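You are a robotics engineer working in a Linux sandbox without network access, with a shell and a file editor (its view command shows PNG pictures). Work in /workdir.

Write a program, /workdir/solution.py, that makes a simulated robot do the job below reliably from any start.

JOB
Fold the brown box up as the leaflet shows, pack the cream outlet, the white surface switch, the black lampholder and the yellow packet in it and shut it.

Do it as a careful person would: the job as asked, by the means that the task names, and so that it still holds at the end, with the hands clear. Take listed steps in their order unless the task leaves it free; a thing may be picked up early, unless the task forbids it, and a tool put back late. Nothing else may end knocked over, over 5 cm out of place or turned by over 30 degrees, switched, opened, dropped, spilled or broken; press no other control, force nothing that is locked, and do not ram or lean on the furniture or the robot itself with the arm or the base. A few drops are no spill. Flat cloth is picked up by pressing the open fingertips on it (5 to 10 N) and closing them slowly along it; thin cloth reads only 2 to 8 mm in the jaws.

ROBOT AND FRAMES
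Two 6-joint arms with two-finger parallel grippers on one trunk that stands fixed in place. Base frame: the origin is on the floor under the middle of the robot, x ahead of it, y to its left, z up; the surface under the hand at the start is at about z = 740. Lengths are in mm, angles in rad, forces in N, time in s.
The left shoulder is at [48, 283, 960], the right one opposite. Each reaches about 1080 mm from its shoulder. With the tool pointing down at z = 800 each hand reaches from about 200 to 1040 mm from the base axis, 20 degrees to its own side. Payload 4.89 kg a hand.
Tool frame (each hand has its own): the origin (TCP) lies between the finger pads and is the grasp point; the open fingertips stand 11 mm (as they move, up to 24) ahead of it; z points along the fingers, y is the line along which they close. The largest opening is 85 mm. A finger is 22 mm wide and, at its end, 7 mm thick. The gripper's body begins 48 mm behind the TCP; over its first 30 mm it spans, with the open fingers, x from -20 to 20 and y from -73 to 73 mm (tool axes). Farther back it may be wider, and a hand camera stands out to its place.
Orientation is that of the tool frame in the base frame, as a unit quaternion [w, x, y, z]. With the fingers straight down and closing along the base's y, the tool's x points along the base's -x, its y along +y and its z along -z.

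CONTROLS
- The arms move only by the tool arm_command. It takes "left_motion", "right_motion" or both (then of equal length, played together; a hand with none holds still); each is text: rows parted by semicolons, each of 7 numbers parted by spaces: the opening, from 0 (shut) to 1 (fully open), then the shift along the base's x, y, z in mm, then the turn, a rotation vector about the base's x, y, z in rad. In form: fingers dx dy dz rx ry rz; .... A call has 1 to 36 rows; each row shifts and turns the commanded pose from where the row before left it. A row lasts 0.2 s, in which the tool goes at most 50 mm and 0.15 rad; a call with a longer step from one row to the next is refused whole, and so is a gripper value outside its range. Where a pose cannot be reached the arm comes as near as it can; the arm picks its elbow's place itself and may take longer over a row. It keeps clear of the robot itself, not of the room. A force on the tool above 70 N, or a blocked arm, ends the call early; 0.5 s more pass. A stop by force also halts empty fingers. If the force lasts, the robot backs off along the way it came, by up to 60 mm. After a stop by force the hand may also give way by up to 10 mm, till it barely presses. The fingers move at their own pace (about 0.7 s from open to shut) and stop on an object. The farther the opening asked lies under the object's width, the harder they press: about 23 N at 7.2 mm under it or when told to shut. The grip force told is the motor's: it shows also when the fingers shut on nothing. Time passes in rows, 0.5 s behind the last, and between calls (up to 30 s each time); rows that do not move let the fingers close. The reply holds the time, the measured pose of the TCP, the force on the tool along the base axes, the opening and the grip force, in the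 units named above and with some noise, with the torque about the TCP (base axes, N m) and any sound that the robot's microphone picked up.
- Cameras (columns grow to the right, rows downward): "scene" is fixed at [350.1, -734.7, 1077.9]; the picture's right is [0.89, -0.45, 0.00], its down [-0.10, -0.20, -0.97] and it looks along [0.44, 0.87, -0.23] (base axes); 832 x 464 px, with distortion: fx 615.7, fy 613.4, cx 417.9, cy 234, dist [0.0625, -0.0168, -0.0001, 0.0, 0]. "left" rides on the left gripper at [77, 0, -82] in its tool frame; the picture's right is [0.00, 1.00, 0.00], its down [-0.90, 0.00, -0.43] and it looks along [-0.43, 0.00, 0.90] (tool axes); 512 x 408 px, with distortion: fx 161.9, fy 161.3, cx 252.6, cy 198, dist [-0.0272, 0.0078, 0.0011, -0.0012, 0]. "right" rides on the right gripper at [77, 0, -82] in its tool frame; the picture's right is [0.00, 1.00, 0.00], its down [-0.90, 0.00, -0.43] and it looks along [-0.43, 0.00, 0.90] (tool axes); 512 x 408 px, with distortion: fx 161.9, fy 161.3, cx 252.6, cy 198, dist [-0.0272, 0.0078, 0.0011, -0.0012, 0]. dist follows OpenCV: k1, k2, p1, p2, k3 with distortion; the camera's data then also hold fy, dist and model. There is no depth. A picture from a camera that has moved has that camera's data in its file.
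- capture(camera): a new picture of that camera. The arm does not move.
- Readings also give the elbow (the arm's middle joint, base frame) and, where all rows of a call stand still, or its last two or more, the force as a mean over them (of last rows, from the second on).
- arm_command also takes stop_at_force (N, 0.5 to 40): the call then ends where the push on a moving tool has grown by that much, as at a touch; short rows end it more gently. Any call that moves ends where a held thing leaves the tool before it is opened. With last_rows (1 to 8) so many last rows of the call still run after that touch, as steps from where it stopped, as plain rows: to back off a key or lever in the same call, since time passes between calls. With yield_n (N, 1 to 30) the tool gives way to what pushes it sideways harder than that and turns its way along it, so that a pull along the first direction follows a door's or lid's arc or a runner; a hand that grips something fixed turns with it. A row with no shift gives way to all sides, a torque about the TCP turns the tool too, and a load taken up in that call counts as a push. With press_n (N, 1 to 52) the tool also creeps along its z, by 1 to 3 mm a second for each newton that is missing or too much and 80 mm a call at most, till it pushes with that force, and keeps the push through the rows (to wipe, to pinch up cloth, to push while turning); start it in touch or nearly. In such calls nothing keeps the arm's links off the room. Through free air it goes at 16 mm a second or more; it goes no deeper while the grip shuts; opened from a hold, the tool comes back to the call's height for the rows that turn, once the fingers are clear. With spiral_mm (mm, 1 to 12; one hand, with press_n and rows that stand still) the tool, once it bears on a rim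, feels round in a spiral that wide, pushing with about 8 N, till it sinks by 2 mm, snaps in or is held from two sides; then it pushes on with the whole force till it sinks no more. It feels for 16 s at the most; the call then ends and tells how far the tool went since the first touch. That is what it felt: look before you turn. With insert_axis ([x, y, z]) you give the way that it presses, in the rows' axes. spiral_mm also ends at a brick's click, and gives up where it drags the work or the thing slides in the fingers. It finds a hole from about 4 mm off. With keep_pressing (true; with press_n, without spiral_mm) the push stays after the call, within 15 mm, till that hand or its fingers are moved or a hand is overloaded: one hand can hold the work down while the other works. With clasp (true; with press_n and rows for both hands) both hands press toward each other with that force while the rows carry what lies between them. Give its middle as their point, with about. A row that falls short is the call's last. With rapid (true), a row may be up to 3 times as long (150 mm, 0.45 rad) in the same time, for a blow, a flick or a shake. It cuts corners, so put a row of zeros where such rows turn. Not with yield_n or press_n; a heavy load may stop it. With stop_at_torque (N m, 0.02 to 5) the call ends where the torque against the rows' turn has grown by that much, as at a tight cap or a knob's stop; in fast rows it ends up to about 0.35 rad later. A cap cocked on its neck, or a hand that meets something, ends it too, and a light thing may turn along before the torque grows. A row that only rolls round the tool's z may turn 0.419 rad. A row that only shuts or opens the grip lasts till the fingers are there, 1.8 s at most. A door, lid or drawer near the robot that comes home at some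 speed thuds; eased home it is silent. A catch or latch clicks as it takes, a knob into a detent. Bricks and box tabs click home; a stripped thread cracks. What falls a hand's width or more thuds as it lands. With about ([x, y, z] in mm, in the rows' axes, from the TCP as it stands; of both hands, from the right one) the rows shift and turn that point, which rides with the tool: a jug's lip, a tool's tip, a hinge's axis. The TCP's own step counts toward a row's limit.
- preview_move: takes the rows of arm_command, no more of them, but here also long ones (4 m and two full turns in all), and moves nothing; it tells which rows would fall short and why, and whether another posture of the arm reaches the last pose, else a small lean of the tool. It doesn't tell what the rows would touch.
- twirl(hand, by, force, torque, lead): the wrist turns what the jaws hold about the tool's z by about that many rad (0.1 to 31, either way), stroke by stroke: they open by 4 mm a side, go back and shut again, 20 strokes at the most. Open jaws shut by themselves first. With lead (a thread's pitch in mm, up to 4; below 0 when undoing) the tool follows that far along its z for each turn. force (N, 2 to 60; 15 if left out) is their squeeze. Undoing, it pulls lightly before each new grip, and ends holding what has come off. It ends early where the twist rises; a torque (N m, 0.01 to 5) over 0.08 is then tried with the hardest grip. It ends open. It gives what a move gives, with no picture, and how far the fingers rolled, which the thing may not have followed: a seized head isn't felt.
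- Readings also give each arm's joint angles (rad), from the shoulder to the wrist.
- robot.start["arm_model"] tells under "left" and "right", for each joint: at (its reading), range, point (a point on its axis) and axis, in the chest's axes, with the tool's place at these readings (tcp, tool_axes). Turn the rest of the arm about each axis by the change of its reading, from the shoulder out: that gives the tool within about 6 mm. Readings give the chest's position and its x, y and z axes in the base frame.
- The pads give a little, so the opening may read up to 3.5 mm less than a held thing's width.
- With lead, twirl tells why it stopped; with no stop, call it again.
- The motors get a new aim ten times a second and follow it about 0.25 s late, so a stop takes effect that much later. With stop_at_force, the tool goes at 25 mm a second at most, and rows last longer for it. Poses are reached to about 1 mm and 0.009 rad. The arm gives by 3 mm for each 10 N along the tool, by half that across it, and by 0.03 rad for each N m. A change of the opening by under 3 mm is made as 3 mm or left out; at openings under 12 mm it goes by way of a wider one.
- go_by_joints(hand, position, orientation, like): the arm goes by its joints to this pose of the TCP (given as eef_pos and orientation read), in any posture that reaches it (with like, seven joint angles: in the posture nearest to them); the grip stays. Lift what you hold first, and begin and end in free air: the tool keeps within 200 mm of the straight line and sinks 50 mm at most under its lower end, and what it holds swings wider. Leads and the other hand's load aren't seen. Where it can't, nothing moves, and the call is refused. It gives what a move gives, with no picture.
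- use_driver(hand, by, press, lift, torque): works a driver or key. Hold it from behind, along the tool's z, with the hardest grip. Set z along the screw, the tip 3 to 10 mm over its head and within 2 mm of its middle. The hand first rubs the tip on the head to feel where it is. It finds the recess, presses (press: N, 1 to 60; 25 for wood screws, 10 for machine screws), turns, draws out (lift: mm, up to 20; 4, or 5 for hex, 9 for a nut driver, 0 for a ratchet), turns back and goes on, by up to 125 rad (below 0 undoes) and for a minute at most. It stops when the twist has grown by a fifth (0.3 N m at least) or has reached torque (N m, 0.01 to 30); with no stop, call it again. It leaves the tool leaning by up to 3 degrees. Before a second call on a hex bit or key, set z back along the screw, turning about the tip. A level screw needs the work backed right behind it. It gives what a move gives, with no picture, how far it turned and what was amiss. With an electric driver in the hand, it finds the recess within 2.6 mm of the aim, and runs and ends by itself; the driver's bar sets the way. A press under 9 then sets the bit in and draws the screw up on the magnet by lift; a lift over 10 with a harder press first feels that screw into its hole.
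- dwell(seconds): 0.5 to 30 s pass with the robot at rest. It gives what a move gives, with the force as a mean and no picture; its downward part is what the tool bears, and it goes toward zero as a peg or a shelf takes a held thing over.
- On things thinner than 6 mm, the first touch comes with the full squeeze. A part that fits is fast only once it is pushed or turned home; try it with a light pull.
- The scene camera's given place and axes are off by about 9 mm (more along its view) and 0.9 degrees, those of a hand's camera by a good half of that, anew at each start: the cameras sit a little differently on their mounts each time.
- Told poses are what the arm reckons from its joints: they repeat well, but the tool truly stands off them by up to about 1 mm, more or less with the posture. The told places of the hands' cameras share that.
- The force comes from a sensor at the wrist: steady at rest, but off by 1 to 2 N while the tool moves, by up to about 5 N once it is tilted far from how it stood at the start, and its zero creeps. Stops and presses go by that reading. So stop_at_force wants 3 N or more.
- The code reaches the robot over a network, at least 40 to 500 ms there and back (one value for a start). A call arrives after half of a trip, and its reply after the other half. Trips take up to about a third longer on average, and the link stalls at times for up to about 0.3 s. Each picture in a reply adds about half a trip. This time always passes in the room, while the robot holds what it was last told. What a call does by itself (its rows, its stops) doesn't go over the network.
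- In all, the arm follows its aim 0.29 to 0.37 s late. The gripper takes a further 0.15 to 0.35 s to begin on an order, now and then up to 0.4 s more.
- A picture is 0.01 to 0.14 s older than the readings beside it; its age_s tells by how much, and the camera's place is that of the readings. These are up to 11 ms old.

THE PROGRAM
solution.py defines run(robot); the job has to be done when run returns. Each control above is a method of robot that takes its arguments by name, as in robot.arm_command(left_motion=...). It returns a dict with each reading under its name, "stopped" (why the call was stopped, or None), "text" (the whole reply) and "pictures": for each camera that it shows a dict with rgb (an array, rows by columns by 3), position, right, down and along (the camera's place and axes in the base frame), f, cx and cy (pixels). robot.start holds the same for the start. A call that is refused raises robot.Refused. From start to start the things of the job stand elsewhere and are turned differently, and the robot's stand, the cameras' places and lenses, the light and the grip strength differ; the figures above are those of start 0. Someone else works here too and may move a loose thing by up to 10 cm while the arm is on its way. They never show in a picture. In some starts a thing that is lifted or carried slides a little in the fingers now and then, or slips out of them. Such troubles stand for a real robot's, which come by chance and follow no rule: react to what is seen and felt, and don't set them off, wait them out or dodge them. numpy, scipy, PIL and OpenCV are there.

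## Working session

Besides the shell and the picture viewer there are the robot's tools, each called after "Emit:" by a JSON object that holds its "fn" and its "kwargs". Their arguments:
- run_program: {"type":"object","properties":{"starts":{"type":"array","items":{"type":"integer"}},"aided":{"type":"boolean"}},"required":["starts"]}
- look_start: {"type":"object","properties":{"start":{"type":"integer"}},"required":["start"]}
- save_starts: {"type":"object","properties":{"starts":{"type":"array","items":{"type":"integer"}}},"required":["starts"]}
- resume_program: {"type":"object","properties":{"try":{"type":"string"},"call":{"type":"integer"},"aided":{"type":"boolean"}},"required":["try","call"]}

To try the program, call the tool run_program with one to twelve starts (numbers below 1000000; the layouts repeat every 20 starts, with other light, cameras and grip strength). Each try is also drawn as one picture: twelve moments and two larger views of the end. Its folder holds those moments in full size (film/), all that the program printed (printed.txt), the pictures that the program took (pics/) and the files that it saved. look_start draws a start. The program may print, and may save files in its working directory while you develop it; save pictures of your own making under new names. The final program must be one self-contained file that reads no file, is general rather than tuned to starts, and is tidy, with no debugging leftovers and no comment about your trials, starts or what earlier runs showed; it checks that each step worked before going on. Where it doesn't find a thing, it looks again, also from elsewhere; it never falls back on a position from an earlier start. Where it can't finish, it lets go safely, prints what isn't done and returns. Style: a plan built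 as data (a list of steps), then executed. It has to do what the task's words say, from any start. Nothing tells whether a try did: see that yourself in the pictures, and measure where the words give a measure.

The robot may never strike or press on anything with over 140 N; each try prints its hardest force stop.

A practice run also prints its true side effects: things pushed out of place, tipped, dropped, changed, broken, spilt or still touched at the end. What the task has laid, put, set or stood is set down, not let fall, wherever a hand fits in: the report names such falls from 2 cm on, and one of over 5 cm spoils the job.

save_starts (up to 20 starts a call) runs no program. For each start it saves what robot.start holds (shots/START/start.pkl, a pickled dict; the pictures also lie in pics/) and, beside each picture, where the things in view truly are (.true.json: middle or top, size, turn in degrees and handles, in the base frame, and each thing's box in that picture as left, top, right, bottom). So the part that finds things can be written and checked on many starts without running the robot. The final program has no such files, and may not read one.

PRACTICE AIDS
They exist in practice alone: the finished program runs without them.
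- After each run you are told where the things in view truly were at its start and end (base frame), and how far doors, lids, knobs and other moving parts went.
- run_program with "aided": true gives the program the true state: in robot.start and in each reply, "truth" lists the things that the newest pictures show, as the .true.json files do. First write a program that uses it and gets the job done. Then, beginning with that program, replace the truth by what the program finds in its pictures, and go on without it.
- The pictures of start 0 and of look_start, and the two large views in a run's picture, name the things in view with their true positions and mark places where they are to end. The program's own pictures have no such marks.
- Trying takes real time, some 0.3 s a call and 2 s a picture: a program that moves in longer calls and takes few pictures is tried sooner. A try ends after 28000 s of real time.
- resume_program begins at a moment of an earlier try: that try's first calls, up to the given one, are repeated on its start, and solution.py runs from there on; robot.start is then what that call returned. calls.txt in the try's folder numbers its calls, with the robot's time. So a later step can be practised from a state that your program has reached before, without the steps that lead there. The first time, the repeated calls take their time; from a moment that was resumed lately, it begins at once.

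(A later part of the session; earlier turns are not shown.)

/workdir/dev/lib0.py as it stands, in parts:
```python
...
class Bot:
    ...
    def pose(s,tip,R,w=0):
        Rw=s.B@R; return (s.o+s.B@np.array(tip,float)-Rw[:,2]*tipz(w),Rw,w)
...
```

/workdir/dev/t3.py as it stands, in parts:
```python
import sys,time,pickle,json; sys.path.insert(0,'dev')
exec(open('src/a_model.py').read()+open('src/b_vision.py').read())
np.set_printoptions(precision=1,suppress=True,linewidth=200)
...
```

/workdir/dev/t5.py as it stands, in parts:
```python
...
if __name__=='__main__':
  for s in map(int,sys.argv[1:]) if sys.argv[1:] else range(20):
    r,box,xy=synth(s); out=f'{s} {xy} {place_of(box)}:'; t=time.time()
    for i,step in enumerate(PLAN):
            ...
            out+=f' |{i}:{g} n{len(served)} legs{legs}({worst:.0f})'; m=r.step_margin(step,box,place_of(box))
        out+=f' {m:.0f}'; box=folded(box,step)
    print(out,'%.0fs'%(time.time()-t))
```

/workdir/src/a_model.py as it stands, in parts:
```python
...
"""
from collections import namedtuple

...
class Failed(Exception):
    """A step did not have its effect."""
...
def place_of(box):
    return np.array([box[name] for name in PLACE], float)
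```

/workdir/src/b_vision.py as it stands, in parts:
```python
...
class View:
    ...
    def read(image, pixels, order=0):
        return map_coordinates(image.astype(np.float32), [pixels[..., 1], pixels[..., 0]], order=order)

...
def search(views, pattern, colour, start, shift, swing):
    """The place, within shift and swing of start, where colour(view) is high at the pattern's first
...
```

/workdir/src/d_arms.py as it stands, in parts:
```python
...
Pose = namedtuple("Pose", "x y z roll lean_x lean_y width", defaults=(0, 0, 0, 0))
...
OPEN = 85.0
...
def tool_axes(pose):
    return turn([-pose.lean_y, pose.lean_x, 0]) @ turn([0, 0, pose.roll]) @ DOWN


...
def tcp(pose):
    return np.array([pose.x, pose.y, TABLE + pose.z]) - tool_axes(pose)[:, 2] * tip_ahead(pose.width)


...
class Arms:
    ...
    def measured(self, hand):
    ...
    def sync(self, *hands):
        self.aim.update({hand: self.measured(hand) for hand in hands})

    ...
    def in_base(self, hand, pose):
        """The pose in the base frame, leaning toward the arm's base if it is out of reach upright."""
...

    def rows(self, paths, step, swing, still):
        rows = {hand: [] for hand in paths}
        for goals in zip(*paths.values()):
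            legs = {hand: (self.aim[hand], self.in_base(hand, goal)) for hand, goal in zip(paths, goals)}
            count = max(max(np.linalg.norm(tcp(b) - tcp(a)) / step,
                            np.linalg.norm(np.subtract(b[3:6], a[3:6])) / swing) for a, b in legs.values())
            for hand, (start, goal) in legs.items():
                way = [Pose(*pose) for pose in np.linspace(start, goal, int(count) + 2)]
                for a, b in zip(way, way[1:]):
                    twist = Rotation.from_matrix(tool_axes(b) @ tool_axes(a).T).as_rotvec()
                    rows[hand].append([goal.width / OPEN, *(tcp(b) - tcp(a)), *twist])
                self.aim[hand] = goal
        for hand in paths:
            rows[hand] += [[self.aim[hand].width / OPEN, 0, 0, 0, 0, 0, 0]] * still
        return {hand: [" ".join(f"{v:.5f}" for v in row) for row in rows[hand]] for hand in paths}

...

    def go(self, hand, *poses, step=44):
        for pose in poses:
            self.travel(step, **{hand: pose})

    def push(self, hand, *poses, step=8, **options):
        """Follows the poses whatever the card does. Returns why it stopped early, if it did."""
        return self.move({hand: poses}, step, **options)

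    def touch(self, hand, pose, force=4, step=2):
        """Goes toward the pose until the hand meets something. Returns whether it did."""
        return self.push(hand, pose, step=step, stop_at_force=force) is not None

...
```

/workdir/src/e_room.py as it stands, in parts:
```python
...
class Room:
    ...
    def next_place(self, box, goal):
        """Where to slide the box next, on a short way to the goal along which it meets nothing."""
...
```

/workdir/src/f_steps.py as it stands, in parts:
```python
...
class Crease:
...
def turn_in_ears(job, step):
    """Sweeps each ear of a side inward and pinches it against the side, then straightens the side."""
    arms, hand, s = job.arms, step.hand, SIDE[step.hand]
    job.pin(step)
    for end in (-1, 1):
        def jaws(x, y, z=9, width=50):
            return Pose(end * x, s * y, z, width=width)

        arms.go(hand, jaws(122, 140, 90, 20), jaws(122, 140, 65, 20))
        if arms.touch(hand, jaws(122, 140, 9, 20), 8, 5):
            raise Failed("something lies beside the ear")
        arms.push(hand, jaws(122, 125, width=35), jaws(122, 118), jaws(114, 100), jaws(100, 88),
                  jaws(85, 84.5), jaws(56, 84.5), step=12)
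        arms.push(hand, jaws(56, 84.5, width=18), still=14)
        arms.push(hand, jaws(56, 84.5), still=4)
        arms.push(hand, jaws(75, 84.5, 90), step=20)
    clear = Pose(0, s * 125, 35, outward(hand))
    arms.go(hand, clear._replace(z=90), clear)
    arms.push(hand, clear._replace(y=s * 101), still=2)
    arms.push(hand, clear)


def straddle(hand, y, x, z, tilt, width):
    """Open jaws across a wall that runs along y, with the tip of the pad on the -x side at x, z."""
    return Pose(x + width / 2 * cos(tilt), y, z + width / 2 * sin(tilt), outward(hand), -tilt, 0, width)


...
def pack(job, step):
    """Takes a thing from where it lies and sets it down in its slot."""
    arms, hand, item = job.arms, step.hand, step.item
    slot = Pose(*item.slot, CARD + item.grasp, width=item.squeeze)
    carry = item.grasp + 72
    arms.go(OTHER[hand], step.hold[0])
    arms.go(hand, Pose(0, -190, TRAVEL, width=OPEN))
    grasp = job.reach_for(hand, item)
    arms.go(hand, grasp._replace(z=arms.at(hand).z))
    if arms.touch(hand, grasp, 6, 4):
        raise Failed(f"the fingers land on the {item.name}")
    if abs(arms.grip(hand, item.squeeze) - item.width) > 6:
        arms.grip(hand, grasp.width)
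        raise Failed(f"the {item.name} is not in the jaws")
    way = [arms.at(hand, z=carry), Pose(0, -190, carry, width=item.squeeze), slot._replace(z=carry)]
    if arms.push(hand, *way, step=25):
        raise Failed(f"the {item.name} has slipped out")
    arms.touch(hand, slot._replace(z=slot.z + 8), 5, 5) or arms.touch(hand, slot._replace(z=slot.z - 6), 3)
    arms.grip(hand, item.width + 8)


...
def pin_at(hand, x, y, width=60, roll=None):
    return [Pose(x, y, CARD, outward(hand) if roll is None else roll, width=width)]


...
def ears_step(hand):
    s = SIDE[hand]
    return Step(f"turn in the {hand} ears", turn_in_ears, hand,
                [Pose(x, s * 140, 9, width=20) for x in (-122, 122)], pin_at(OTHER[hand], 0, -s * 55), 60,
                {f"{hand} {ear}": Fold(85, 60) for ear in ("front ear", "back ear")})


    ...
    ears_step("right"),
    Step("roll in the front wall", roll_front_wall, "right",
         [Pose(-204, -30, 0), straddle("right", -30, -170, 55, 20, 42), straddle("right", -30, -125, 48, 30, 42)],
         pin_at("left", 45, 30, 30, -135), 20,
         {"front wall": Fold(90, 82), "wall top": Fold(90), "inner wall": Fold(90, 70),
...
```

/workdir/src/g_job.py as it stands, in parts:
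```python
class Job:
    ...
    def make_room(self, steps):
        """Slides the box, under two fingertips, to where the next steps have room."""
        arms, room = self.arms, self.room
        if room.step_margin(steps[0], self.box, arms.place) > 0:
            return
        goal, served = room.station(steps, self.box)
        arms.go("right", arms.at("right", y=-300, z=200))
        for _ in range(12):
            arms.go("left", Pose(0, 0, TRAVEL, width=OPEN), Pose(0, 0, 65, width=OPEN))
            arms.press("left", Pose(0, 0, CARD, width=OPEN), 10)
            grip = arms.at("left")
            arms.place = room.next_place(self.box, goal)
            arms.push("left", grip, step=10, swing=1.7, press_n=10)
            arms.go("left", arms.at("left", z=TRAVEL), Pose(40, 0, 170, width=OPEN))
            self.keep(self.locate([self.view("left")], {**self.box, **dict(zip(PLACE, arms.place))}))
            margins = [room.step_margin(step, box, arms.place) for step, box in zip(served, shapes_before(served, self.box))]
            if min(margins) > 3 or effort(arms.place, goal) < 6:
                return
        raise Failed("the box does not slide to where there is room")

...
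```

Emit:
{"fn": "run_program", "kwargs": {"starts": [0], "aided": true}}

```text
start 0: the program ran to its end; ended at 698 s after 338 calls; force stops 2, the hardest at 70 N; side effects: none; picture: runs/039_start0/film.png
truly, at the start (base frame, mm): brown box middle [719.0, 238.0, 741.0], turned -98.0 degrees; cream outlet middle [730.0, -35.0, 765.0], turned -90.0 degrees; brown box inside top [721.0, 238.0, 743.0], turned -98.0 degrees; white surface switch middle [730.0, -127.0, 763.0], turned -90.0 degrees; black lampholder middle [625.0, -35.0, 766.0], turned -90.0 degrees; yellow packet middle [625.0, -127.0, 761.0], turned -90.0 degrees; small black board middle [680.0, -80.0, 745.0], turned -90.0 degrees; brown box inner wall middle [559.0, 262.0, 741.0], turned to -0.0 degrees (shut 90.0, open 0.0); card box leaflet middle [946.0, -180.0, 873.0], turned -88.0 degrees; brown box wall top middle [586.0, 258.0, 741.0], turned to -0.0 degrees (shut 90.0, open 0.0); brown box front wall middle [614.0, 254.0, 741.0], turned to -0.0 degrees (shut 90.0, open 0.0); brown box right front ear middle [596.0, 139.0, 741.0], turned to -0.0 degrees (shut 90.0, open 0.0); brown box left front ear middle [630.0, 368.0, 741.0], turned to -0.0 degrees (shut 90.0, open 0.0); white face plate middle [790.0, -495.0, 757.0], turned -90.0 degrees; brown box right side middle [702.0, 123.0, 741.0], turned to 0.0 degrees (shut 90.0, open 0.0); brown box left side middle [736.0, 353.0, 741.0], turned to 0.0 degrees (shut 90.0, open 0.0)
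truly, at the end (base frame, mm): brown box middle [643.0, 238.0, 742.0], turned -97.0 degrees; cream outlet middle [730.0, -35.0, 765.0], turned -90.0 degrees; brown box inside top [645.0, 237.0, 743.0], turned -97.0 degrees; white surface switch middle [730.0, -127.0, 763.0], turned -90.0 degrees; black lampholder middle [625.0, -35.0, 766.0], turned -90.0 degrees; yellow packet middle [625.0, -127.0, 761.0], turned -90.0 degrees; brown box right front ear middle [552.0, 180.0, 771.0], turned to 79.9 degrees (shut 90.0, open 0.0); brown box left back ear middle [731.0, 297.0, 771.0], turned to 86.0 degrees (shut 90.0, open 0.0); brown box inner wall middle [488.0, 256.0, 765.0], turned to 0.3 degrees (shut 90.0, open 0.0); brown box left front ear middle [565.0, 316.0, 771.0], turned to 72.7 degrees (shut 90.0, open 0.0); brown box left side middle [655.0, 333.0, 766.0], turned to 78.7 degrees (shut 90.0, open 0.0); brown box right back ear middle [714.0, 159.0, 771.0], turned to 87.0 degrees (shut 90.0, open 0.0); brown box wall top middle [511.0, 253.0, 751.0], turned to 21.7 degrees (shut 90.0, open 0.0); brown box front wall middle [538.0, 250.0, 745.0], turned to 9.0 degrees (shut 90.0, open 0.0); brown box right side middle [632.0, 142.0, 766.0], turned to 78.0 degrees (shut 90.0, open 0.0); brown box back wall middle [749.0, 225.0, 742.0], turned to 0.0 degrees (shut 90.0, open 0.0)
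truly, parts that move: brown box inner wall turns from 90 (shut) to 0 (open) degrees: -0 at the start, -0 to 14 on the way, 0.3 at the end; brown box wall top turns from 90 (shut) to 0 (open) degrees: -0 at the start, -0 to 43.9 on the way, 21.7 at the end; brown box front wall turns from 90 (shut) to 0 (open) degrees: -0 at the start, -14 to 25.5 on the way, 9 at the end; brown box right front ear turns from 90 (shut) to 0 (open) degrees: -0 at the start, -1.1 to 157.2 on the way, 79.9 at the end; brown box left front ear turns from 90 (shut) to 0 (open) degrees: -0 at the start, -2.2 to 158.3 on the way, 72.7 at the end; brown box right side turns from 90 (shut) to 0 (open) degrees: 0 at the start, 0 to 134.8 on the way, 78 at the end; brown box left side turns from 90 (shut) to 0 (open) degrees: 0 at the start, 0 to 135.4 on the way, 78.7 at the end; brown box back wall turns from 90 (shut) to 0 (open) degrees: -0 at the start, -0 to 2.9 on the way, 0 at the end
-0.1  0.1] err [-0.1  0.2  0.4]  c0.000 0s
  159 at [604.8 188.1 -10.7] moved [  6.6 -42.   -0.9] err [0.4 0.1 0.2] Lf33/32 Lb-1/-1 c0.001 1s
  170 at [592.3 219.4 -11.7] moved [ 3.3 -8.7 -1.7] err [ 0.2 -0.   0.4]  c0.000 0s
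  180 at [594.3 219.3 -11.8] moved [ 2.  -0.1 -0.1] err [ 2.2 -0.1  0.3]  c0.000 0s
  205 at [593.4 221.2 -11.9] moved [-0.9  1.9 -0.1] err [0.3 0.4 0.1] Lf92/91 Lb87/86 c0.001 1s
done: turn in the left ears
[3] call 206 438s margin 14
  241 at [637.2 240.   -7.8] moved [43.  18.7  4.1] err [0.2 0.4 0.3] Rf19/19 Rb-1/-1 c0.000 1s
turn in the right ears: stopped in row 3 (left hand): the force on the tool passed its limit at 70 N (the readings are from after the stop); the commanded pose is now the measured one
  264 at [640.7 238.   -7.1] moved [ 2.9 -2.3  0.6] err [-0.  -0.1  0.2] Rf89/88 Rb-2/-1 c0.001 1s
  299 at [642.  237.8  -7.1] moved [ 0.1 -1.4 -0. ] err [ 0.7 -0.2  0.2] Rf92/92 Rb88/87 c0.001 1s
done: turn in the right ears
[4] call 300 620s margin 17
  315> right hand out of reach, approached as far as the arm can: row 24 (row 24: the arm would meet the other arm; short by 4.0 mm and 0.0 rad)
  316> right hand out of reach, approached as far as the arm can: row 1 (row 1: the arm would meet the other arm; short by 4.0 mm and 0.0 rad)
  330> right hand out of reach, approached as far as the arm can: row 1 (row 1: the arm would meet the other arm; short by 9.0 mm and 0.052 rad)
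  331> right hand out of reach, approached as far as the arm can: row 1 (row 1: the arm would meet the other arm; short by 17.0 mm and 0.105 rad)
  332> right hand out of reach, approached as far as the arm can: row 1 (row 1: the arm would meet the other arm; short by 16.0 mm and 0.105 rad)
roll in the front wall: a hand does not get to its place
  333> right hand out of reach, approached as far as the arm can: row 1 (row 1: the arm would meet the other arm; short by 31.0 mm and 0.0 rad)
  334> right hand out of reach, approached as far as the arm can: row 1 (row 1: the arm would meet the other arm; short by 33.0 mm and 0.0 rad)
  335> right hand out of reach, approached as far as the arm can: row 1 (row 1: the arm would meet the other arm; short by 33.0 mm and 0.0 rad)
stopped: a hand does not get to its place
not done: roll in the front wall, raise the back wall, fold the flap, fold the left wing, fold the right wing, stand the lid up, pack the cream outlet, pack the white surface switch, pack the black lampholder, pack the yellow packet, shut the lid
```

```bash
cd /workdir; head -20 runs/039_start0/printed.txt; sed -n '/^\[0\]/,/^\[3\]/p' runs/039_start0/trace.txt | cut -c1-170 | sed -n '1,32p;62,125p'
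```

```text
survey [719.1 238.2  -8.2] err [ 0.1  0.2 -0.2] edge 475 board [682.  -80.   89.6]
[0] call 28 51s margin 34
  38 at [718.8 239.3  -8.2] moved [-0.3  1.1  0. ] err [-0.5  1.5  0.5]  c0.000 0s
  53 at [720.5 239.   -8.2] moved [ 1.8 -0.3  0.1] err [ 0.2  0.4 -0.1] Rs80/80 c0.001 0s
done: raise the right side
[1] call 54 115s margin 25
  79 at [721.6 237.5  -7.7] moved [ 1.1 -1.4  0.3] err [-0.4 -1.8  0.4] Ls78/80 c0.001 0s
done: raise the left side
[2] call 80 178s margin 1
turn in the left ears: stopped in row 4 (right hand): the force on the tool passed its limit at 70 N (the readings are from after the stop); the commanded pose is now the measured one
  103 at [759.  214.5 -14.9] moved [ 36.7 -24.6  -7. ] err [0.3 0.6 0.1] Lf15/14 Lb-1/-1 c0.000 1s
  114 at [623.6 227.6  -9.9] moved [20.4 -1.6  0.5] err [ 0.  -0.2  0.3]  c0.000 0s
  124 at [595.9 230.4  -9.9] moved [ 6.9 -0.1  0.1] err [-0.1  0.2  0.4]  c0.000 0s
  159 at [604.8 188.1 -10.7] moved [  6.6 -42.   -0.9] err [0.4 0.1 0.2] Lf33/32 Lb-1/-1 c0.001 1s
  170 at [592.3 219.4 -11.7] moved [ 3.3 -8.7 -1.7] err [ 0.2 -0.   0.4]  c0.000 0s
  180 at [594.3 219.3 -11.8] moved [ 2.  -0.1 -0.1] err [ 2.2 -0.1  0.3]  c0.000 0s
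  205 at [593.4 221.2 -11.9] moved [-0.9  1.9 -0.1] err [0.3 0.4 0.1] Lf92/91 Lb87/86 c0.001 1s
done: turn in the left ears
[3] call 206 438s margin 14
  241 at [637.2 240.   -7.8] moved [43.  18.7  4.1] err [0.2 0.4 0.3] Rf19/19 Rb-1/-1 c0.000 1s
[0] call 28 51s margin 34
29 52s  l(-295,304,333.7 r8 l0,0 w85) f[0,0,0] r(-195,-389,334.4 r8 l0,0 w85) f[0,0,0]  
30 55s  l(60,120,130.1 r-0 l0,-0 w0) f[-1,0,0] r(60,-120,129.9 r0 l-3,-3 w0) f[0,0,0]  
31 59s  l(1,120,130.3 r-90 l-0,-0 w60) f[1,0,0] r(0,-160,129.7 r90 l-0,-0 w0) f[0,1,0]  
32 60s  l(-0,55,130.1 r-90 l0,-0 w60) f[0,0,0] r(0,-161,130.1 r90 l0,0 w0) f[0,0,0]  
33 61s  l(-0,55,64.6 r-90 l0,-0 w60) f[0,0,0]  
34 64s stop_at_force l(-0,55,12.6 r-90 l0,0 w60) f[0,0,0]  
35 66s stop_at_force l(-0,55,3.3 r-90 l0,0 w60) f[0,0,1]  STOP
36 69s press_n insert_axis keep_pressing l(1,55,1.3 r-90 l0,0 w65) f[-5,-1,35]  
  38 at [718.8 239.3  -8.2] moved [-0.3  1.1  0. ] err [-0.5  1.5  0.5]  c0.000 0s
39 72s  r(1,-160,64.7 r90 l0,0 w0) f[0,0,0]  
40 75s stop_at_force r(1,-159,8.7 r90 l0,0 w0) f[0,0,1]  
41 77s stop_at_force r(1,-159,-0.1 r90 l0,0 w0) f[0,0,2]  STOP
42 80s stop_at_force r(1,-153,-0.1 r90 l0,0 w0) f[1,-2,1]  STOP
43 86s  r(1,-138,33.2 r90 l-0,0 w0) f[-1,-9,3] Rs46 
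44 89s  r(1,-79,27.9 r90 l-0,-0 w0) f[0,-5,2] Rs134 
45 101s seconds l(2,55,0.6 r-90 l0,0 w66) f[-5,2,35] r(1,-79,27.8 r90 l-0,-0 w0) f[1,-4,2]  
46 104s  r(0,-131,29.8 r90 l-0,-0 w0) f[0,0,0] Rs80 
47 105s  r(-0,-131,129.9 r90 l-0,-0 w0) f[0,0,0]  
48 107s  l(1,54,70.0 r-90 l0,0 w70) f[0,-1,0]  STOP
49 108s  l(2,56,130.1 r-90 l0,0 w60) f[0,0,0]  
50 110s  l(3,120,130.2 r-90 l0,0 w60) f[0,0,0] r(-1,-132,130.3 r90 l-0,-0 w0) f[0,0,0]  
51 114s  l(60,120,129.5 r-0 l-0,-0 w0) f[0,0,0] r(60,-119,129.8 r-0 l-3,-3 w0) f[0,0,0]  
  53 at [720.5 239.   -8.2] moved [ 1.8 -0.3  0.1] err [ 0.2  0.4 -0.1] Rs80/80 c0.001 0s
54 115s seconds l(58,120,129.5 r-0 l-0,0 w0) f[0,0,0] r(58,-119,129.8 r-0 l-3,-3 w0) f[0,0,0]  
[1] call 54 115s margin 25
55 116s  l(58,120,129.5 r-0 l-0,0 w0) f[0,0,0] r(58,-119,129.8 r-0 l-3,-3 w0) f[0,0,0]  
56 118s  l(60,120,130.4 r-0 l-0,0 w0) f[0,0,0] r(61,-121,129.9 r-0 l-3,-3 w0) f[0,0,0]  
57 121s  l(0,160,130.5 r-90 l-0,-0 w0) f[1,0,0] r(0,-120,130.3 r90 l-0,-0 w60) f[1,0,0]  
58 122s  l(-0,161,130.3 r-90 l0,0 w0) f[1,0,0] r(-1,-55,130.3 r90 l-4,-5 w60) f[0,-1,0]  
59 124s  r(1,-55,64.8 r90 l-2,-3 w60) f[0,0,0]  
60 127s stop_at_force r(0,-55,12.9 r90 l-1,-2 w60) f[0,0,0]  
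92 200s  l(-122,140,64.6 r-0 l0,-0 w20) f[0,0,0]  
93 203s stop_at_force l(-121,140,8.6 r-0 l0,-0 w20) f[0,-1,0]  
94 206s  l(-68,93,10.4 r-2 l-0,1 w49) f[-5,14,3] F-9 T7 Ls108 Lf30 B2 STOP
95 210s  l(-62,86,10.8 r-0 l0,-0 w16) f[-24,16,10] F-4 T4 Ls100 
96 212s  l(-61,89,11.9 r-0 l1,0 w48) f[-20,26,12] F-14 T11 Ls112 Lf34 
97 213s  l(-64,83,42.0 r0 l0,-0 w51) f[0,0,0] Ls80 Lf14 STOP
98 214s  l(-64,83,129.1 r0 l0,-0 w50) f[0,0,0]  
99 216s  r(8,-59,128.1 r90 l-7,-4 w61) f[0,0,-1]  
100 218s  l(-65,120,130.1 r0 l0,-0 w50) f[0,0,0] r(8,-120,127.8 r90 l-7,-4 w60) f[0,0,0]  
101 222s  l(60,120,129.9 r0 l0,-0 w0) f[0,0,0] r(60,-120,129.7 r-0 l-3,-3 w0) f[0,0,0]  
  103 at [759.  214.5 -14.9] moved [ 36.7 -24.6  -7. ] err [0.3 0.6 0.1] Lf15/14 Lb-1/-1 c0.000 1s
104 230s  r(33,-300,200.8 r7 l-3,-4 w0) f[0,1,0]  
105 232s  l(0,-0,129.8 r0 l0,0 w85) f[0,0,0]  
106 233s  l(-0,0,65.3 r0 l0,-0 w85) f[0,0,0]  
107 236s stop_at_force l(-0,0,12.3 r0 l0,-0 w85) f[0,-1,0]  
108 238s stop_at_force l(-0,-0,3.0 r-0 l-0,0 w85) f[0,0,1]  STOP
109 240s press_n insert_axis l(-0,0,2.7 r-0 l-0,-0 w86) f[-3,0,11]  
110 245s press_n l(3,0,1.1 r-0 l-0,0 w88) f[4,0,9]  
111 246s  l(0,-1,126.2 r-0 l-0,0 w85) f[0,0,0]  
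112 247s  l(3,1,130.3 r-0 l-0,0 w85) f[0,0,0]  
113 249s  l(39,0,169.3 r0 l0,0 w85) f[0,0,0]  
  114 at [623.6 227.6  -9.9] moved [20.4 -1.6  0.5] err [ 0.  -0.2  0.3]  c0.000 0s
115 250s  l(-0,-1,130.5 r0 l-0,0 w85) f[0,0,0]  
116 251s  l(0,1,64.4 r0 l0,-0 w85) f[0,0,0]  
117 254s stop_at_force l(0,-0,13.2 r-0 l0,0 w85) f[0,0,0]  
118 257s stop_at_force l(1,-1,3.0 r-0 l0,0 w85) f[0,0,1]  STOP
119 258s press_n insert_axis l(1,-1,2.7 r-0 l0,0 w86) f[-3,0,10]  
120 260s press_n l(3,-1,2.4 r-0 l-0,-0 w86) f[4,0,8]  
121 262s  l(-0,-1,125.6 r-0 l-0,-0 w85) f[0,0,0]  
122 263s  l(3,-1,130.8 r-0 l-0,-0 w85) f[0,0,0]  
123 264s  l(40,-0,169.3 r0 l0,0 w85) f[0,0,0]  
  124 at [595.9 230.4  -9.9] moved [ 6.9 -0.1  0.1] err [-0.1  0.2  0.4]  c0.000 0s
125 266s  l(33,121,169.7 r-0 l0,0 w85) f[0,0,0] r(170,-289,200.9 r2 l-3,-3 w0) f[0,0,0]  
126 268s  l(60,120,129.9 r-0 l0,-0 w0) f[0,-1,0] r(59,-120,130.1 r0 l-0,0 w0) f[0,0,0]  
127 271s  l(-123,140,130.0 r-0 l-0,-0 w20) f[0,0,0] r(-0,-120,129.9 r90 l-0,-0 w60) f[1,0,0]  
128 273s  l(-122,140,130.2 r-0 l-0,-0 w20) f[1,0,0] r(-0,-56,130.0 r90 l0,0 w60) f[0,0,0]  
129 274s  r(0,-55,64.7 r90 l0,0 w60) f[0,0,0]  
130 277s stop_at_force r(0,-55,13.3 r90 l0,-0 w60) f[0,0,0]  
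131 279s stop_at_force r(1,-55,3.2 r90 l0,-0 w61) f[0,0,1]  STOP
132 281s press_n insert_axis keep_pressing r(1,-55,1.0 r90 l0,-0 w65) f[-3,-9,34]  
  134 at [598.2 230.1  -9.9] moved [ 2.3 -0.3 -0. ] err [ 2.2 -0.3  0. ]  c0.000 0s
135 285s  l(-121,140,89.4 r0 l0,0 w20) f[0,0,0]  
136 286s  l(-122,141,65.1 r0 l0,0 w20) f[0,0,0]  
137 289s stop_at_force l(-122,140,8.4 r0 l0,0 w20) f[0,0,0]  
138 293s  l(-64,89,11.2 r-2 l-0,1 w49) f[-28,19,12] F-12 T9 Ls110 Lf32 B3 
139 297s  l(-56,85,9.1 r-0 l-0,0 w18) f[-2,0,3] Ls93 Lf47 
140 300s  l(-56,85,8.9 r-0 l-0,0 w50) f[-1,1,0] Lf65 
141 301s  l(-75,85,89.5 r-0 l-0,-0 w50) f[0,0,0] Ls80 Lf33 
142 304s  l(122,139,89.7 r-0 l0,-0 w20) f[0,0,0]  
143 305s  l(121,141,65.8 r0 l0,0 w20) f[0,0,0]  
144 308s stop_at_force l(121,141,9.3 r0 l0,0 w20) f[0,0,0]  
145 311s  l(59,89,12.4 r1 l-0,1 w48) f[8,10,5] Ls94 
146 315s  l(56,85,10.8 r0 l0,1 w18) f[2,1,5] Ls83 
147 317s  l(57,89,11.9 r0 l-0,0 w48) f[-1,12,7] Ls96 
148 318s  l(74,85,89.4 r0 l-0,0 w50) f[0,0,0] Ls80 
149 322s  l(0,125,89.8 r-90 l-0,-0 w0) f[1,0,0]  
150 323s  l(0,125,35.3 r-90 l0,-0 w0) f[0,0,0]  
151 325s  l(1,102,35.4 r-90 l0,-0 w0) f[0,0,0]  
152 327s  l(-0,125,35.0 r-90 l0,0 w0) f[0,0,0]  
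153 328s  l(-1,125,130.3 r-90 l0,-0 w0) f[0,0,0]  
154 329s  r(-2,-54,54.0 r90 l-0,-0 w62) f[0,0,-1]  STOP
155 331s  r(-1,-55,129.9 r90 l-0,-0 w60) f[0,0,0]  
156 333s  l(-0,125,129.9 r-90 l0,0 w0) f[1,0,0] r(-1,-120,130.1 r90 l-0,-0 w60) f[0,0,0]  
157 336s  l(59,119,130.4 r0 l0,0 w0) f[0,0,0] r(60,-121,130.0 r-0 l-0,0 w0) f[0,0,0]  
```

```bash
cd /workdir; nproc; for s in 2 9 11 16 17; do stat -c '%y %n' runs/037_start$s/solution.py runs/037_start$s/views.pkl runs/037_start$s/film.png; done | cut -c12-19,36-; stat -c '%y %n' runs/039_start0/solution.py runs/039_start0/state*.pkl runs/039_start0/film.png | cut -c12-19,36-; sed -n '/^\[3\]/,$p' runs/039_start0/trace.txt | cut -c1-150 | sed -n '10,22p;68,90p;100,135p'
```

```text
2
17:49:14 runs/037_start2/solution.py
17:50:07 runs/037_start2/views.pkl
00:00:00 runs/037_start2/film.png
17:49:14 runs/037_start9/solution.py
17:50:10 runs/037_start9/views.pkl
00:00:00 runs/037_start9/film.png
17:49:33 runs/037_start11/solution.py
17:50:22 runs/037_start11/views.pkl
00:00:00 runs/037_start11/film.png
17:49:14 runs/037_start16/solution.py
17:50:10 runs/037_start16/views.pkl
00:00:00 runs/037_start16/film.png
17:49:11 runs/037_start17/solution.py
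17:50:08 runs/037_start17/views.pkl
00:00:00 runs/037_start17/film.png
21:24:14 runs/039_start0/solution.py
21:25:22 runs/039_start0/state0.pkl
21:27:43 runs/039_start0/state1.pkl
21:29:59 runs/039_start0/state2.pkl
21:38:25 runs/039_start0/state3.pkl
21:43:56 runs/039_start0/state4.pkl
00:00:00 runs/039_start0/film.png
  216 at [594.3 221.3 -11.9] moved [0.9 0.2 0. ] err [1.2 0.5 0.2]  c0.000 0s
217 457s  r(-121,-140,89.6 r-0 l0,-0 w20) f[0,0,0]  
218 458s  r(-122,-140,65.3 r-0 l0,-0 w20) f[0,0,0]  
219 461s stop_at_force r(-121,-140,8.7 r-0 l0,-0 w20) f[0,0,0]  
220 464s  r(-66,-86,10.6 r2 l-0,-0 w50) f[-29,-16,12] F-10 T8 Rs108 Lf63 Rf32 Rb-2 B2 
221 468s  r(-56,-84,8.9 r0 l-0,-0 w18) f[-2,0,2] Rs93 Lf65 Rf42 
222 470s  r(-58,-89,10.0 r1 l-0,-0 w46) f[-11,-21,8]  
223 472s  r(-74,-84,89.5 r0 l-0,0 w50) f[0,0,0] Rs80 Rf23 
224 474s  r(122,-140,89.9 r0 l0,-0 w20) f[0,0,0] Lf66 
225 475s  r(122,-140,65.5 r0 l0,0 w20) f[0,0,0]  
226 478s stop_at_force r(122,-140,8.8 r0 l0,0 w20) f[0,0,0]  
227 481s  r(62,-89,12.4 r-1 l0,-0 w50) f[11,-13,7] F-8 T6 Rs112 B2 
228 485s  r(59,-86,12.3 r-0 l0,-0 w16) f[4,-8,7] Rs95 Lf68 Rf21 
278 577s  r(-56,-84,8.1 r-0 l0,-0 w50) f[0,0,0] Rf136 
279 581s  r(-55,-85,8.2 r-0 l-0,-0 w18) f[-1,-1,-1] Rs89 Rf156 
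280 582s  r(-55,-85,8.6 r-0 l-0,-0 w50) f[0,1,0] Rs81 Rf137 
281 584s  r(-75,-84,89.3 r-0 l-0,-0 w50) f[0,0,0] Rs74 Rf92 
282 586s  r(122,-140,90.4 r-0 l-0,-0 w20) f[0,1,-1]  
283 587s  r(122,-139,64.9 r-0 l-0,-0 w20) f[0,0,0]  
284 590s stop_at_force r(122,-140,8.5 r-0 l-0,-0 w20) f[0,0,0]  
285 594s  r(56,-84,8.6 r-0 l-0,-0 w50) f[1,1,0] Rs81 Rb135 
286 597s  r(57,-85,8.2 r-0 l-0,-0 w18) f[0,-2,0] Rs90 Rb154 
287 599s  r(56,-85,8.6 r-0 l0,-0 w50) f[0,0,0] Rs81 Rb135 
288 601s  r(75,-85,89.2 r-0 l0,-0 w50) f[0,0,0] Rs74 Rb87 
289 604s  r(0,-123,90.1 r90 l-0,-1 w0) f[0,0,0]  
290 606s  r(-0,-126,34.9 r90 l0,0 w0) f[0,1,0]  
291 607s  r(-0,-104,35.0 r90 l0,1 w0) f[-1,-8,1] Rs92 
292 609s  r(-0,-126,35.0 r90 l0,0 w0) f[0,1,0] Rs80 
293 610s  r(-1,-126,130.0 r90 l0,0 w0) f[0,0,-1]  
294 611s  l(-1,54,70.7 r-90 l0,0 w60) f[0,0,0]  STOP
295 613s  l(0,54,130.7 r-90 l0,0 w60) f[0,0,0]  
296 615s  l(0,120,130.5 r-90 l0,0 w60) f[0,-1,0] r(-1,-126,129.5 r90 l0,0 w0) f[0,0,0]  
297 618s  l(60,120,130.1 r0 l0,0 w0) f[0,0,1] r(59,-120,129.9 r-0 l0,0 w0) f[0,0,-1]  
  299 at [642.  237.8  -7.1] moved [ 0.1 -1.4 -0. ] err [ 0.7 -0.2  0.2] Rf92/92 Rb88/87 c0.001 1s
300 620s seconds l(60,121,130.1 r0 l0,0 w0) f[0,0,0] r(59,-119,129.9 r-0 l0,0 w0) f[0,0,0]  
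[4] call 300 620s margin 17
311 641s  r(-204,-30,64.4 r0 l-0,-0 w0) f[0,0,0]  
312 644s stop_at_force r(-204,-29,8.4 r0 l-0,-0 w0) f[0,0,0]  
313 646s stop_at_force r(-204,-29,-5.0 r0 l-0,-0 w0) f[0,0,0]  
314 649s stop_at_force r(-195,-29,-6.3 r0 l-0,-0 w0) f[0,2,0]  STOP
315 655s  r(-145,-30,65.8 r0 l0,0 w0) f[-3,2,1] F26 T43 I14 
  315> right hand out of reach, approached as far as the arm can: row 24 (row 24: the arm would meet the other arm; short by 4.0 mm and 0.0 rad)
316 656s  r(-145,-31,65.7 r0 l0,0 w0) f[-3,2,1]  
  316> right hand out of reach, approached as far as the arm can: row 1 (row 1: the arm would meet the other arm; short by 4.0 mm and 0.0 rad)
317 661s seconds l(48,29,2.3 r-134 l-0,-0 w32) f[-3,0,33] r(-144,-31,65.6 r0 l0,0 w0) f[-3,1,1]  
318 664s  r(-251,-30,102.0 r0 l0,0 w0) f[0,0,0] F9 
319 667s  r(-150,-31,106.7 r90 l-20,0 w42) f[-1,0,0] T22 
320 669s  r(-150,-30,61.9 r90 l-20,-0 w42) f[0,1,0]  
321 676s  r(-64,-30,31.0 r90 l-21,-0 w42) f[0,0,0]  
322 678s  r(-69,-30,31.1 r90 l-21,-0 w32) f[-1,0,0]  
323 679s  r(-69,-30,25.0 r90 l-21,-0 w32) f[0,0,0]  
324 681s  r(-70,-30,17.5 r90 l-21,-0 w29) f[0,0,0]  
325 682s  r(-73,-30,17.4 r90 l-21,-0 w24) f[0,0,0]  
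326 684s  r(-76,-30,18.1 r90 l-21,-0 w18) f[0,0,0] Rf87 
327 685s  r(-79,-29,18.6 r90 l-21,-0 w11) f[0,0,1] Rf82 
328 686s  r(-83,-30,18.9 r90 l-21,-0 w9) f[0,2,2] Rs78 Rf80 
329 688s  r(-80,-30,18.1 r90 l-21,-0 w22) f[0,0,0]  
330 689s  r(-80,-30,28.0 r90 l-17,-0 w22) f[0,0,0]  
  330> right hand out of reach, approached as far as the arm can: row 1 (row 1: the arm would meet the other arm; short by 9.0 mm and 0.052 rad)
331 690s  r(-80,-30,28.2 r90 l-17,-0 w22) f[-1,0,0]  
  331> right hand out of reach, approached as far as the arm can: row 1 (row 1: the arm would meet the other arm; short by 17.0 mm and 0.105 rad)
332 691s  r(-80,-30,28.2 r90 l-17,-0 w22) f[0,0,0]  
  332> right hand out of reach, approached as far as the arm can: row 1 (row 1: the arm would meet the other arm; short by 16.0 mm and 0.105 rad)
333 692s  r(-80,-30,31.3 r90 l-17,-0 w22) f[0,0,0]  
  333> right hand out of reach, approached as far as the arm can: row 1 (row 1: the arm would meet the other arm; short by 31.0 mm and 0.0 rad)
334 692s  r(-80,-29,31.2 r90 l-17,-0 w22) f[0,0,0]  
  334> right hand out of reach, approached as far as the arm can: row 1 (row 1: the arm would meet the other arm; short by 33.0 mm and 0.0 rad)
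335 693s  r(-80,-29,31.2 r90 l-17,-0 w22) f[0,0,0]  
  335> right hand out of reach, approached as far as the arm can: row 1 (row 1: the arm would meet the other arm; short by 33.0 mm and 0.0 rad)
336 694s  l(45,29,90.8 r-135 l-0,-0 w30) f[0,0,0]  STOP
337 696s  l(48,29,250.2 r-135 l-0,-0 w30) f[1,0,0]  
338 698s  r(-79,-29,250.8 r90 l-17,-0 w22) f[0,0,-1]  
```

```bash
cd /workdir; python - <<'E'
s=open('src/d_arms.py').read()
i=s.index('    def rows(self'); j=s.index('    def go(self')
s=s[:i]+'''    def fill_in(self, hands, goals, step, swing):
        """The poses, one for each hand and row, on straight lines from the present aims through the goals."""
        way = [[self.aim[hand] for hand in hands]]
        for goal in goals:
            count = max(max(np.linalg.norm(tcp(b) - tcp(a)) / step, np.linalg.norm(np.subtract(b, a)[3:6]) / swing)
                        for a, b in zip(way[-1], goal))
            way += [[Pose(*pose[:6], end.width) for pose, end in zip(poses, goal)]
                    for poses in np.linspace(way[-1], goal, int(count) + 2)[1:]]
        return way[1:]

    def row(self, hand, pose):
        before, self.aim[hand] = self.aim[hand], pose
        twist = Rotation.from_matrix(tool_axes(pose) @ tool_axes(before).T).as_rotvec()
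        return " ".join(f"{v:.5f}" for v in [pose.width / OPEN, *(tcp(pose) - tcp(before)), *twist])

    def move(self, paths, step, swing=7.5, still=0, carrying=False, **options):
        """Runs each hand's list of poses, step mm and swing degrees a row, and then still rows of rest.
        Returns whether a touch that was asked for ended it."""
        goals = [[self.in_base(hand, pose) for hand, pose in zip(paths, poses)] for poses in zip(*paths.values())]
        way = self.fill_in(paths, goals + goals[-1:] * still, step, swing)
        while way:
            part, way = way[:36], way[36:]
            motion = {hand + "_motion": ";".join(self.row(hand, poses[i]) for poses in part)
                      for i, hand in enumerate(paths)}
            self.reading = self.robot.arm_command(**motion, **options)
            stop = self.reading["stopped"]
            if stop or "press_n" in options:
                self.sync(*paths)
            if stop and "as was asked" in stop:
                return True
            if stop and (carrying or "left the tool" not in stop):
                raise Failed(stop)
            if stop:
                row = int(re.search(r"row (\\d+)", stop)[1])
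                way = self.fill_in(paths, part[min(row, len(part) - 1):] + way, step, swing)
        return False

    def is_at(self, hand, goal, tolerance):
        now, goal = self.measured(hand), self.in_base(hand, goal)
        return np.max(np.abs(np.subtract(now, goal))) < tolerance

    def travel(self, step=44, **goals):
        """Takes one hand or both through free air, each to one pose."""
        for tolerance in (1.5, 3, 3):
            if all(self.is_at(hand, goal, tolerance) for hand, goal in goals.items()):
                return
            self.sync(*goals)
            self.move({hand: [goal] for hand, goal in goals.items()}, step, still=1)
        if not all(self.is_at(hand, goal, 6) for hand, goal in goals.items()):
            raise Failed("a hand does not get to its place")

'''+s[j:]
s=s.replace('''        """Follows the poses whatever the card does. Returns why it stopped early, if it did."""''','''        """Follows the poses whatever the card does."""''')
s=s.replace("stop_at_force=force) is not None","stop_at_force=force)")
open('src/d_arms.py','w').write(s)
s=open('src/a_model.py').read()
s=s.replace("from collections import","import re\nfrom collections import")
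open('src/a_model.py','w').write(s)
s=open('src/f_steps.py').read()
i=s.index('        def jaws(x'); j=s.index('        arms.push(hand, jaws(56, 84.5, width=18)')
s=s[:i]+'''        def jaws(x, y, z=9, width=50, lean=0):
            return Pose(end * x, s * y, z, 0, 0, s * lean, width)

        arms.go(hand, jaws(135, 135, 70, 40, 12))
        if arms.touch(hand, jaws(135, 135, 11, 40, 12), 8, 5):
            raise Failed("something lies beside the ear")
        arms.push(hand, *[jaws(x, y, 11, lean=12) for x, y in [(135, 128), (135, 122), (129, 100), (116, 85)]],
                  jaws(100, 84.5), jaws(56, 84.5), step=6, swing=3)
'''+s[j:]
s=s.replace("[Pose(x, s * 140, 9, width=20) for x in (-122, 122)]","[Pose(x, s * 135, 11, 0, 0, s * 12, 40) for x in (-135, 135)]")
s=s.replace('''roll_front_wall, "right",
         [Pose(-204, -30, 0), straddle("right", -30, -170, 55, 20, 42), straddle("right", -30, -125, 48, 30, 42)],
         pin_at("left", 45, 30, 30, -135), 20,''','''roll_front_wall, "left",
         [Pose(-204, 30, 0), straddle("left", 30, -170, 55, 20, 42), straddle("left", 30, -125, 48, 30, 42)],
         pin_at("right", 45, -30, 30, 135), 20,''')
s=s.replace('''    if arms.push(hand, *way, step=25):
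        raise Failed(f"the {item.name} has slipped out")
''','''    arms.push(hand, *way, step=25, carrying=True)
''')
open('src/f_steps.py','w').write(s)
s=open('src/g_job.py').read()
s=s.replace("arms.place = room.next_place(self.box, goal)","arms.place = arms.place + (room.next_place(self.box, goal) - arms.place) * 1.1")
open('src/g_job.py','w').write(s)
s=open('dev/t5.py').read()
s=s.replace("  for s in map","  ST={}\n  for s in map").replace("        out+=f' {m:.0f}';","        ST[s,i]=place_of(box).tolist(); out+=f' {m:.0f}';")+"  json.dump([[*k,v] for k,v in ST.items()],open('my/stations.json','w'))\n"
open('dev/t5.py','w').write(s)
E
python dev/t5.py; python -c "
import pickle,numpy as np; d=pickle.load(open('shots/0/start.pkl','rb')); m=d['arm_model']['left']
print(m)"
```

```text
0 (470.0, 760.0) [719. 238.  -8.]: 32 27 |2:[573. 222.   0.] n8 legs1(11) 11 11 11 11 11 11 11 11 8 8 8 8 8 4s
1 (270.0, 610.0) [487.  47.  -2.]: |0:[469.  87.  -5.] n4 legs1(8) 26 26 26 26 |4:[525.  87.  -5.] n2 legs1(24) 24 24 |6:[397.  55.  -5.] n4 legs2(16) 11 13 10 10 |10:[453.  79.  -5.] n5 legs1(25) 27 27 27 27 27 12s
2 (420, 710) [623. 174.   4.]: 3 3 3 3 |4:[539. 158.  -5.] n11 legs1(11) 19 19 19 17 17 17 19 19 19 19 19 3s
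3 (470, 810) [683. 255. -16.]: |0:[573. 223.   0.] n15 legs1(-30) 10 10 10 10 10 10 10 10 10 10 10 10 10 10 10 4s
4 (270.0, 660.0) [496. 105.  -3.]: 10 10 10 10 |4:[525. 129.  -5.] n2 legs1(13) 26 26 |6:[389. 105.  -5.] n3 legs2(16) 19 16 16 |9:[501. 161. -15.] n6 legs2(19) 20 25 25 25 25 25 8s
5 (370, 760) [547. 238.  -2.]: 13 13 13 13 |4:[497. 190.  10.] n4 legs1(14) 20 20 20 20 1 7 |10:[497. 190.   0.] n5 legs1(22) 30 30 30 30 30 5s
6 (320.0, 760.0) [572. 191.   7.]: 2 10 10 |3:[463. 175.  10.] n5 legs1(23) 8 10 35 19 15 |8:[495. 287. -30.] n2 legs2(28) 27 28 |10:[559. 247. -20.] n5 legs1(31) 27 27 27 27 27 7s
7 (320.0, 760.0) [503. 207.   9.]: |0:[511. 215.   0.] n4 legs1(3) 27 27 26 27 |4:[583. 215.   0.] n2 legs1(27) 27 27 |6:[439. 127.  10.] n9 legs2(12) 12 12 12 10 12 12 12 12 12 10s
8 (420, 660) [671. 130. -10.]: 7 7 |2:[531. 114.   0.] n13 legs1(11) 19 19 19 19 17 17 19 19 15 15 15 15 15 4s
9 (420, 660) [683. 150. -30.]: |0:[531. 134.   0.] n10 legs2(-31) 18 18 18 18 18 18 18 16 18 14 |10:[547. 126.  -5.] n5 legs1(19) 27 27 27 27 27 6s
10 (470, 760) [678. 210.   2.]: 14 24 24 6 |4:[573. 210.   0.] n11 legs1(10) 10 10 10 10 10 10 10 10 10 10 10 3s
11 (420.0, 760.0) [685. 244. 120.]: |0:[547. 180.   5.] n15 legs4(1) 19 27 27 27 27 27 27 20 27 27 22 22 22 22 22 5s
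12 (370, 610) [548.  36.  -1.]: |0:[481.  60.   0.] n15 legs1(2) 18 18 18 18 18 18 17 17 18 18 18 18 18 18 18 5s
13 (420, 810) [641. 284.  -7.]: 21 21 5 21 |4:[579. 252.   5.] n2 legs1(23) 26 26 |6:[539. 260.  -5.] n9 legs1(19) 19 15 19 18 19 19 19 19 19 6s
14 (270.0, 660.0) [462. 131. -12.]: 7 7 7 7 |4:[517. 139.  -5.] n2 legs2(5) 19 20 |6:[397.  75.   5.] n3 legs2(20) 21 20 25 |9:[429.  59.  10.] n6 legs1(14) 14 17 17 17 17 17 8s
15 (470, 660) [674. 127. -27.]: |0:[573. 119.   0.] n15 legs2(-25) 10 10 10 10 10 10 10 10 10 10 10 10 10 10 10 4s
16 (270.0, 810.0) [526. 266.  -8.]: 6 7 |2:[461. 306. -10.] n2 legs1(12) 24 27 |4:[589. 258.   0.] n1 legs1(25) 27 |5:[389. 266.   5.] n4 legs2(17) 19 18 19 19 |9:[517. 330. -20.] n1 legs3(22) 26 |10:[493. 250.   0.] n5 legs1(26) 14 14 14 14 14 13s
17 (370, 760) [594. 176.  13.]: 12 14 14 |3:[497. 200.  10.] n6 legs2(14) 20 13 10 8 16 11 1 |10:[497. 200.   0.] n5 legs1(22) 29 29 29 29 29 5s
18 (370, 710) [560. 146.  -5.]: 0 0 0 0 |4:[497. 122.   5.] n11 legs1(7) 27 27 27 23 27 27 27 27 27 27 27 3s
19 (420.0, 710.0) [603. 178. 108.]: |0:[531. 162.   0.] n15 legs4(11) 18 18 18 18 18 18 16 18 18 18 18 18 18 18 18 5s
{'at': [0.08622, -0.06894, 0.0, 1.80694, 1.738, 1.56923, 0.08814], 'range': [[-2.96706, 2.96706], [-1.65806, 1.95477], [0.0, 0.0], [0.03491, 2.86234], [-1.15192, 4.76475], [-2.96706, 2.96706], [-3.05433, 3.05433]], 'point': [[60.0, 420.0, 0.0], [48.1, 282.5, 0.0], [48.1, 282.5, 0.0], [30.3, 415.5, 424.0], [415.4, 382.3, 358.7], [404.4, 255.8, 358.7], [504.0, 247.0, 258.7]], 'axis': [[0.0, 0.0, -1.0], [0.086, 0.9963, 0.0], [0.0, 0.0, 0.0], [0.086, 0.9963, 0.0], [-0.086, -0.9963, 0.0], [0.9963, -0.086, -0.0001], [0.0002, 0.0015, 1.0]], 'slides': [False, False, False, False, False, False, False], 'tcp': [504.0, 246.8, 116.7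], 'tool_axes': [[-1.0, -0.0021, 0.0002], [-0.0021, 1.0, -0.0015], [-0.0002, -0.0015, -1.0]]}
```

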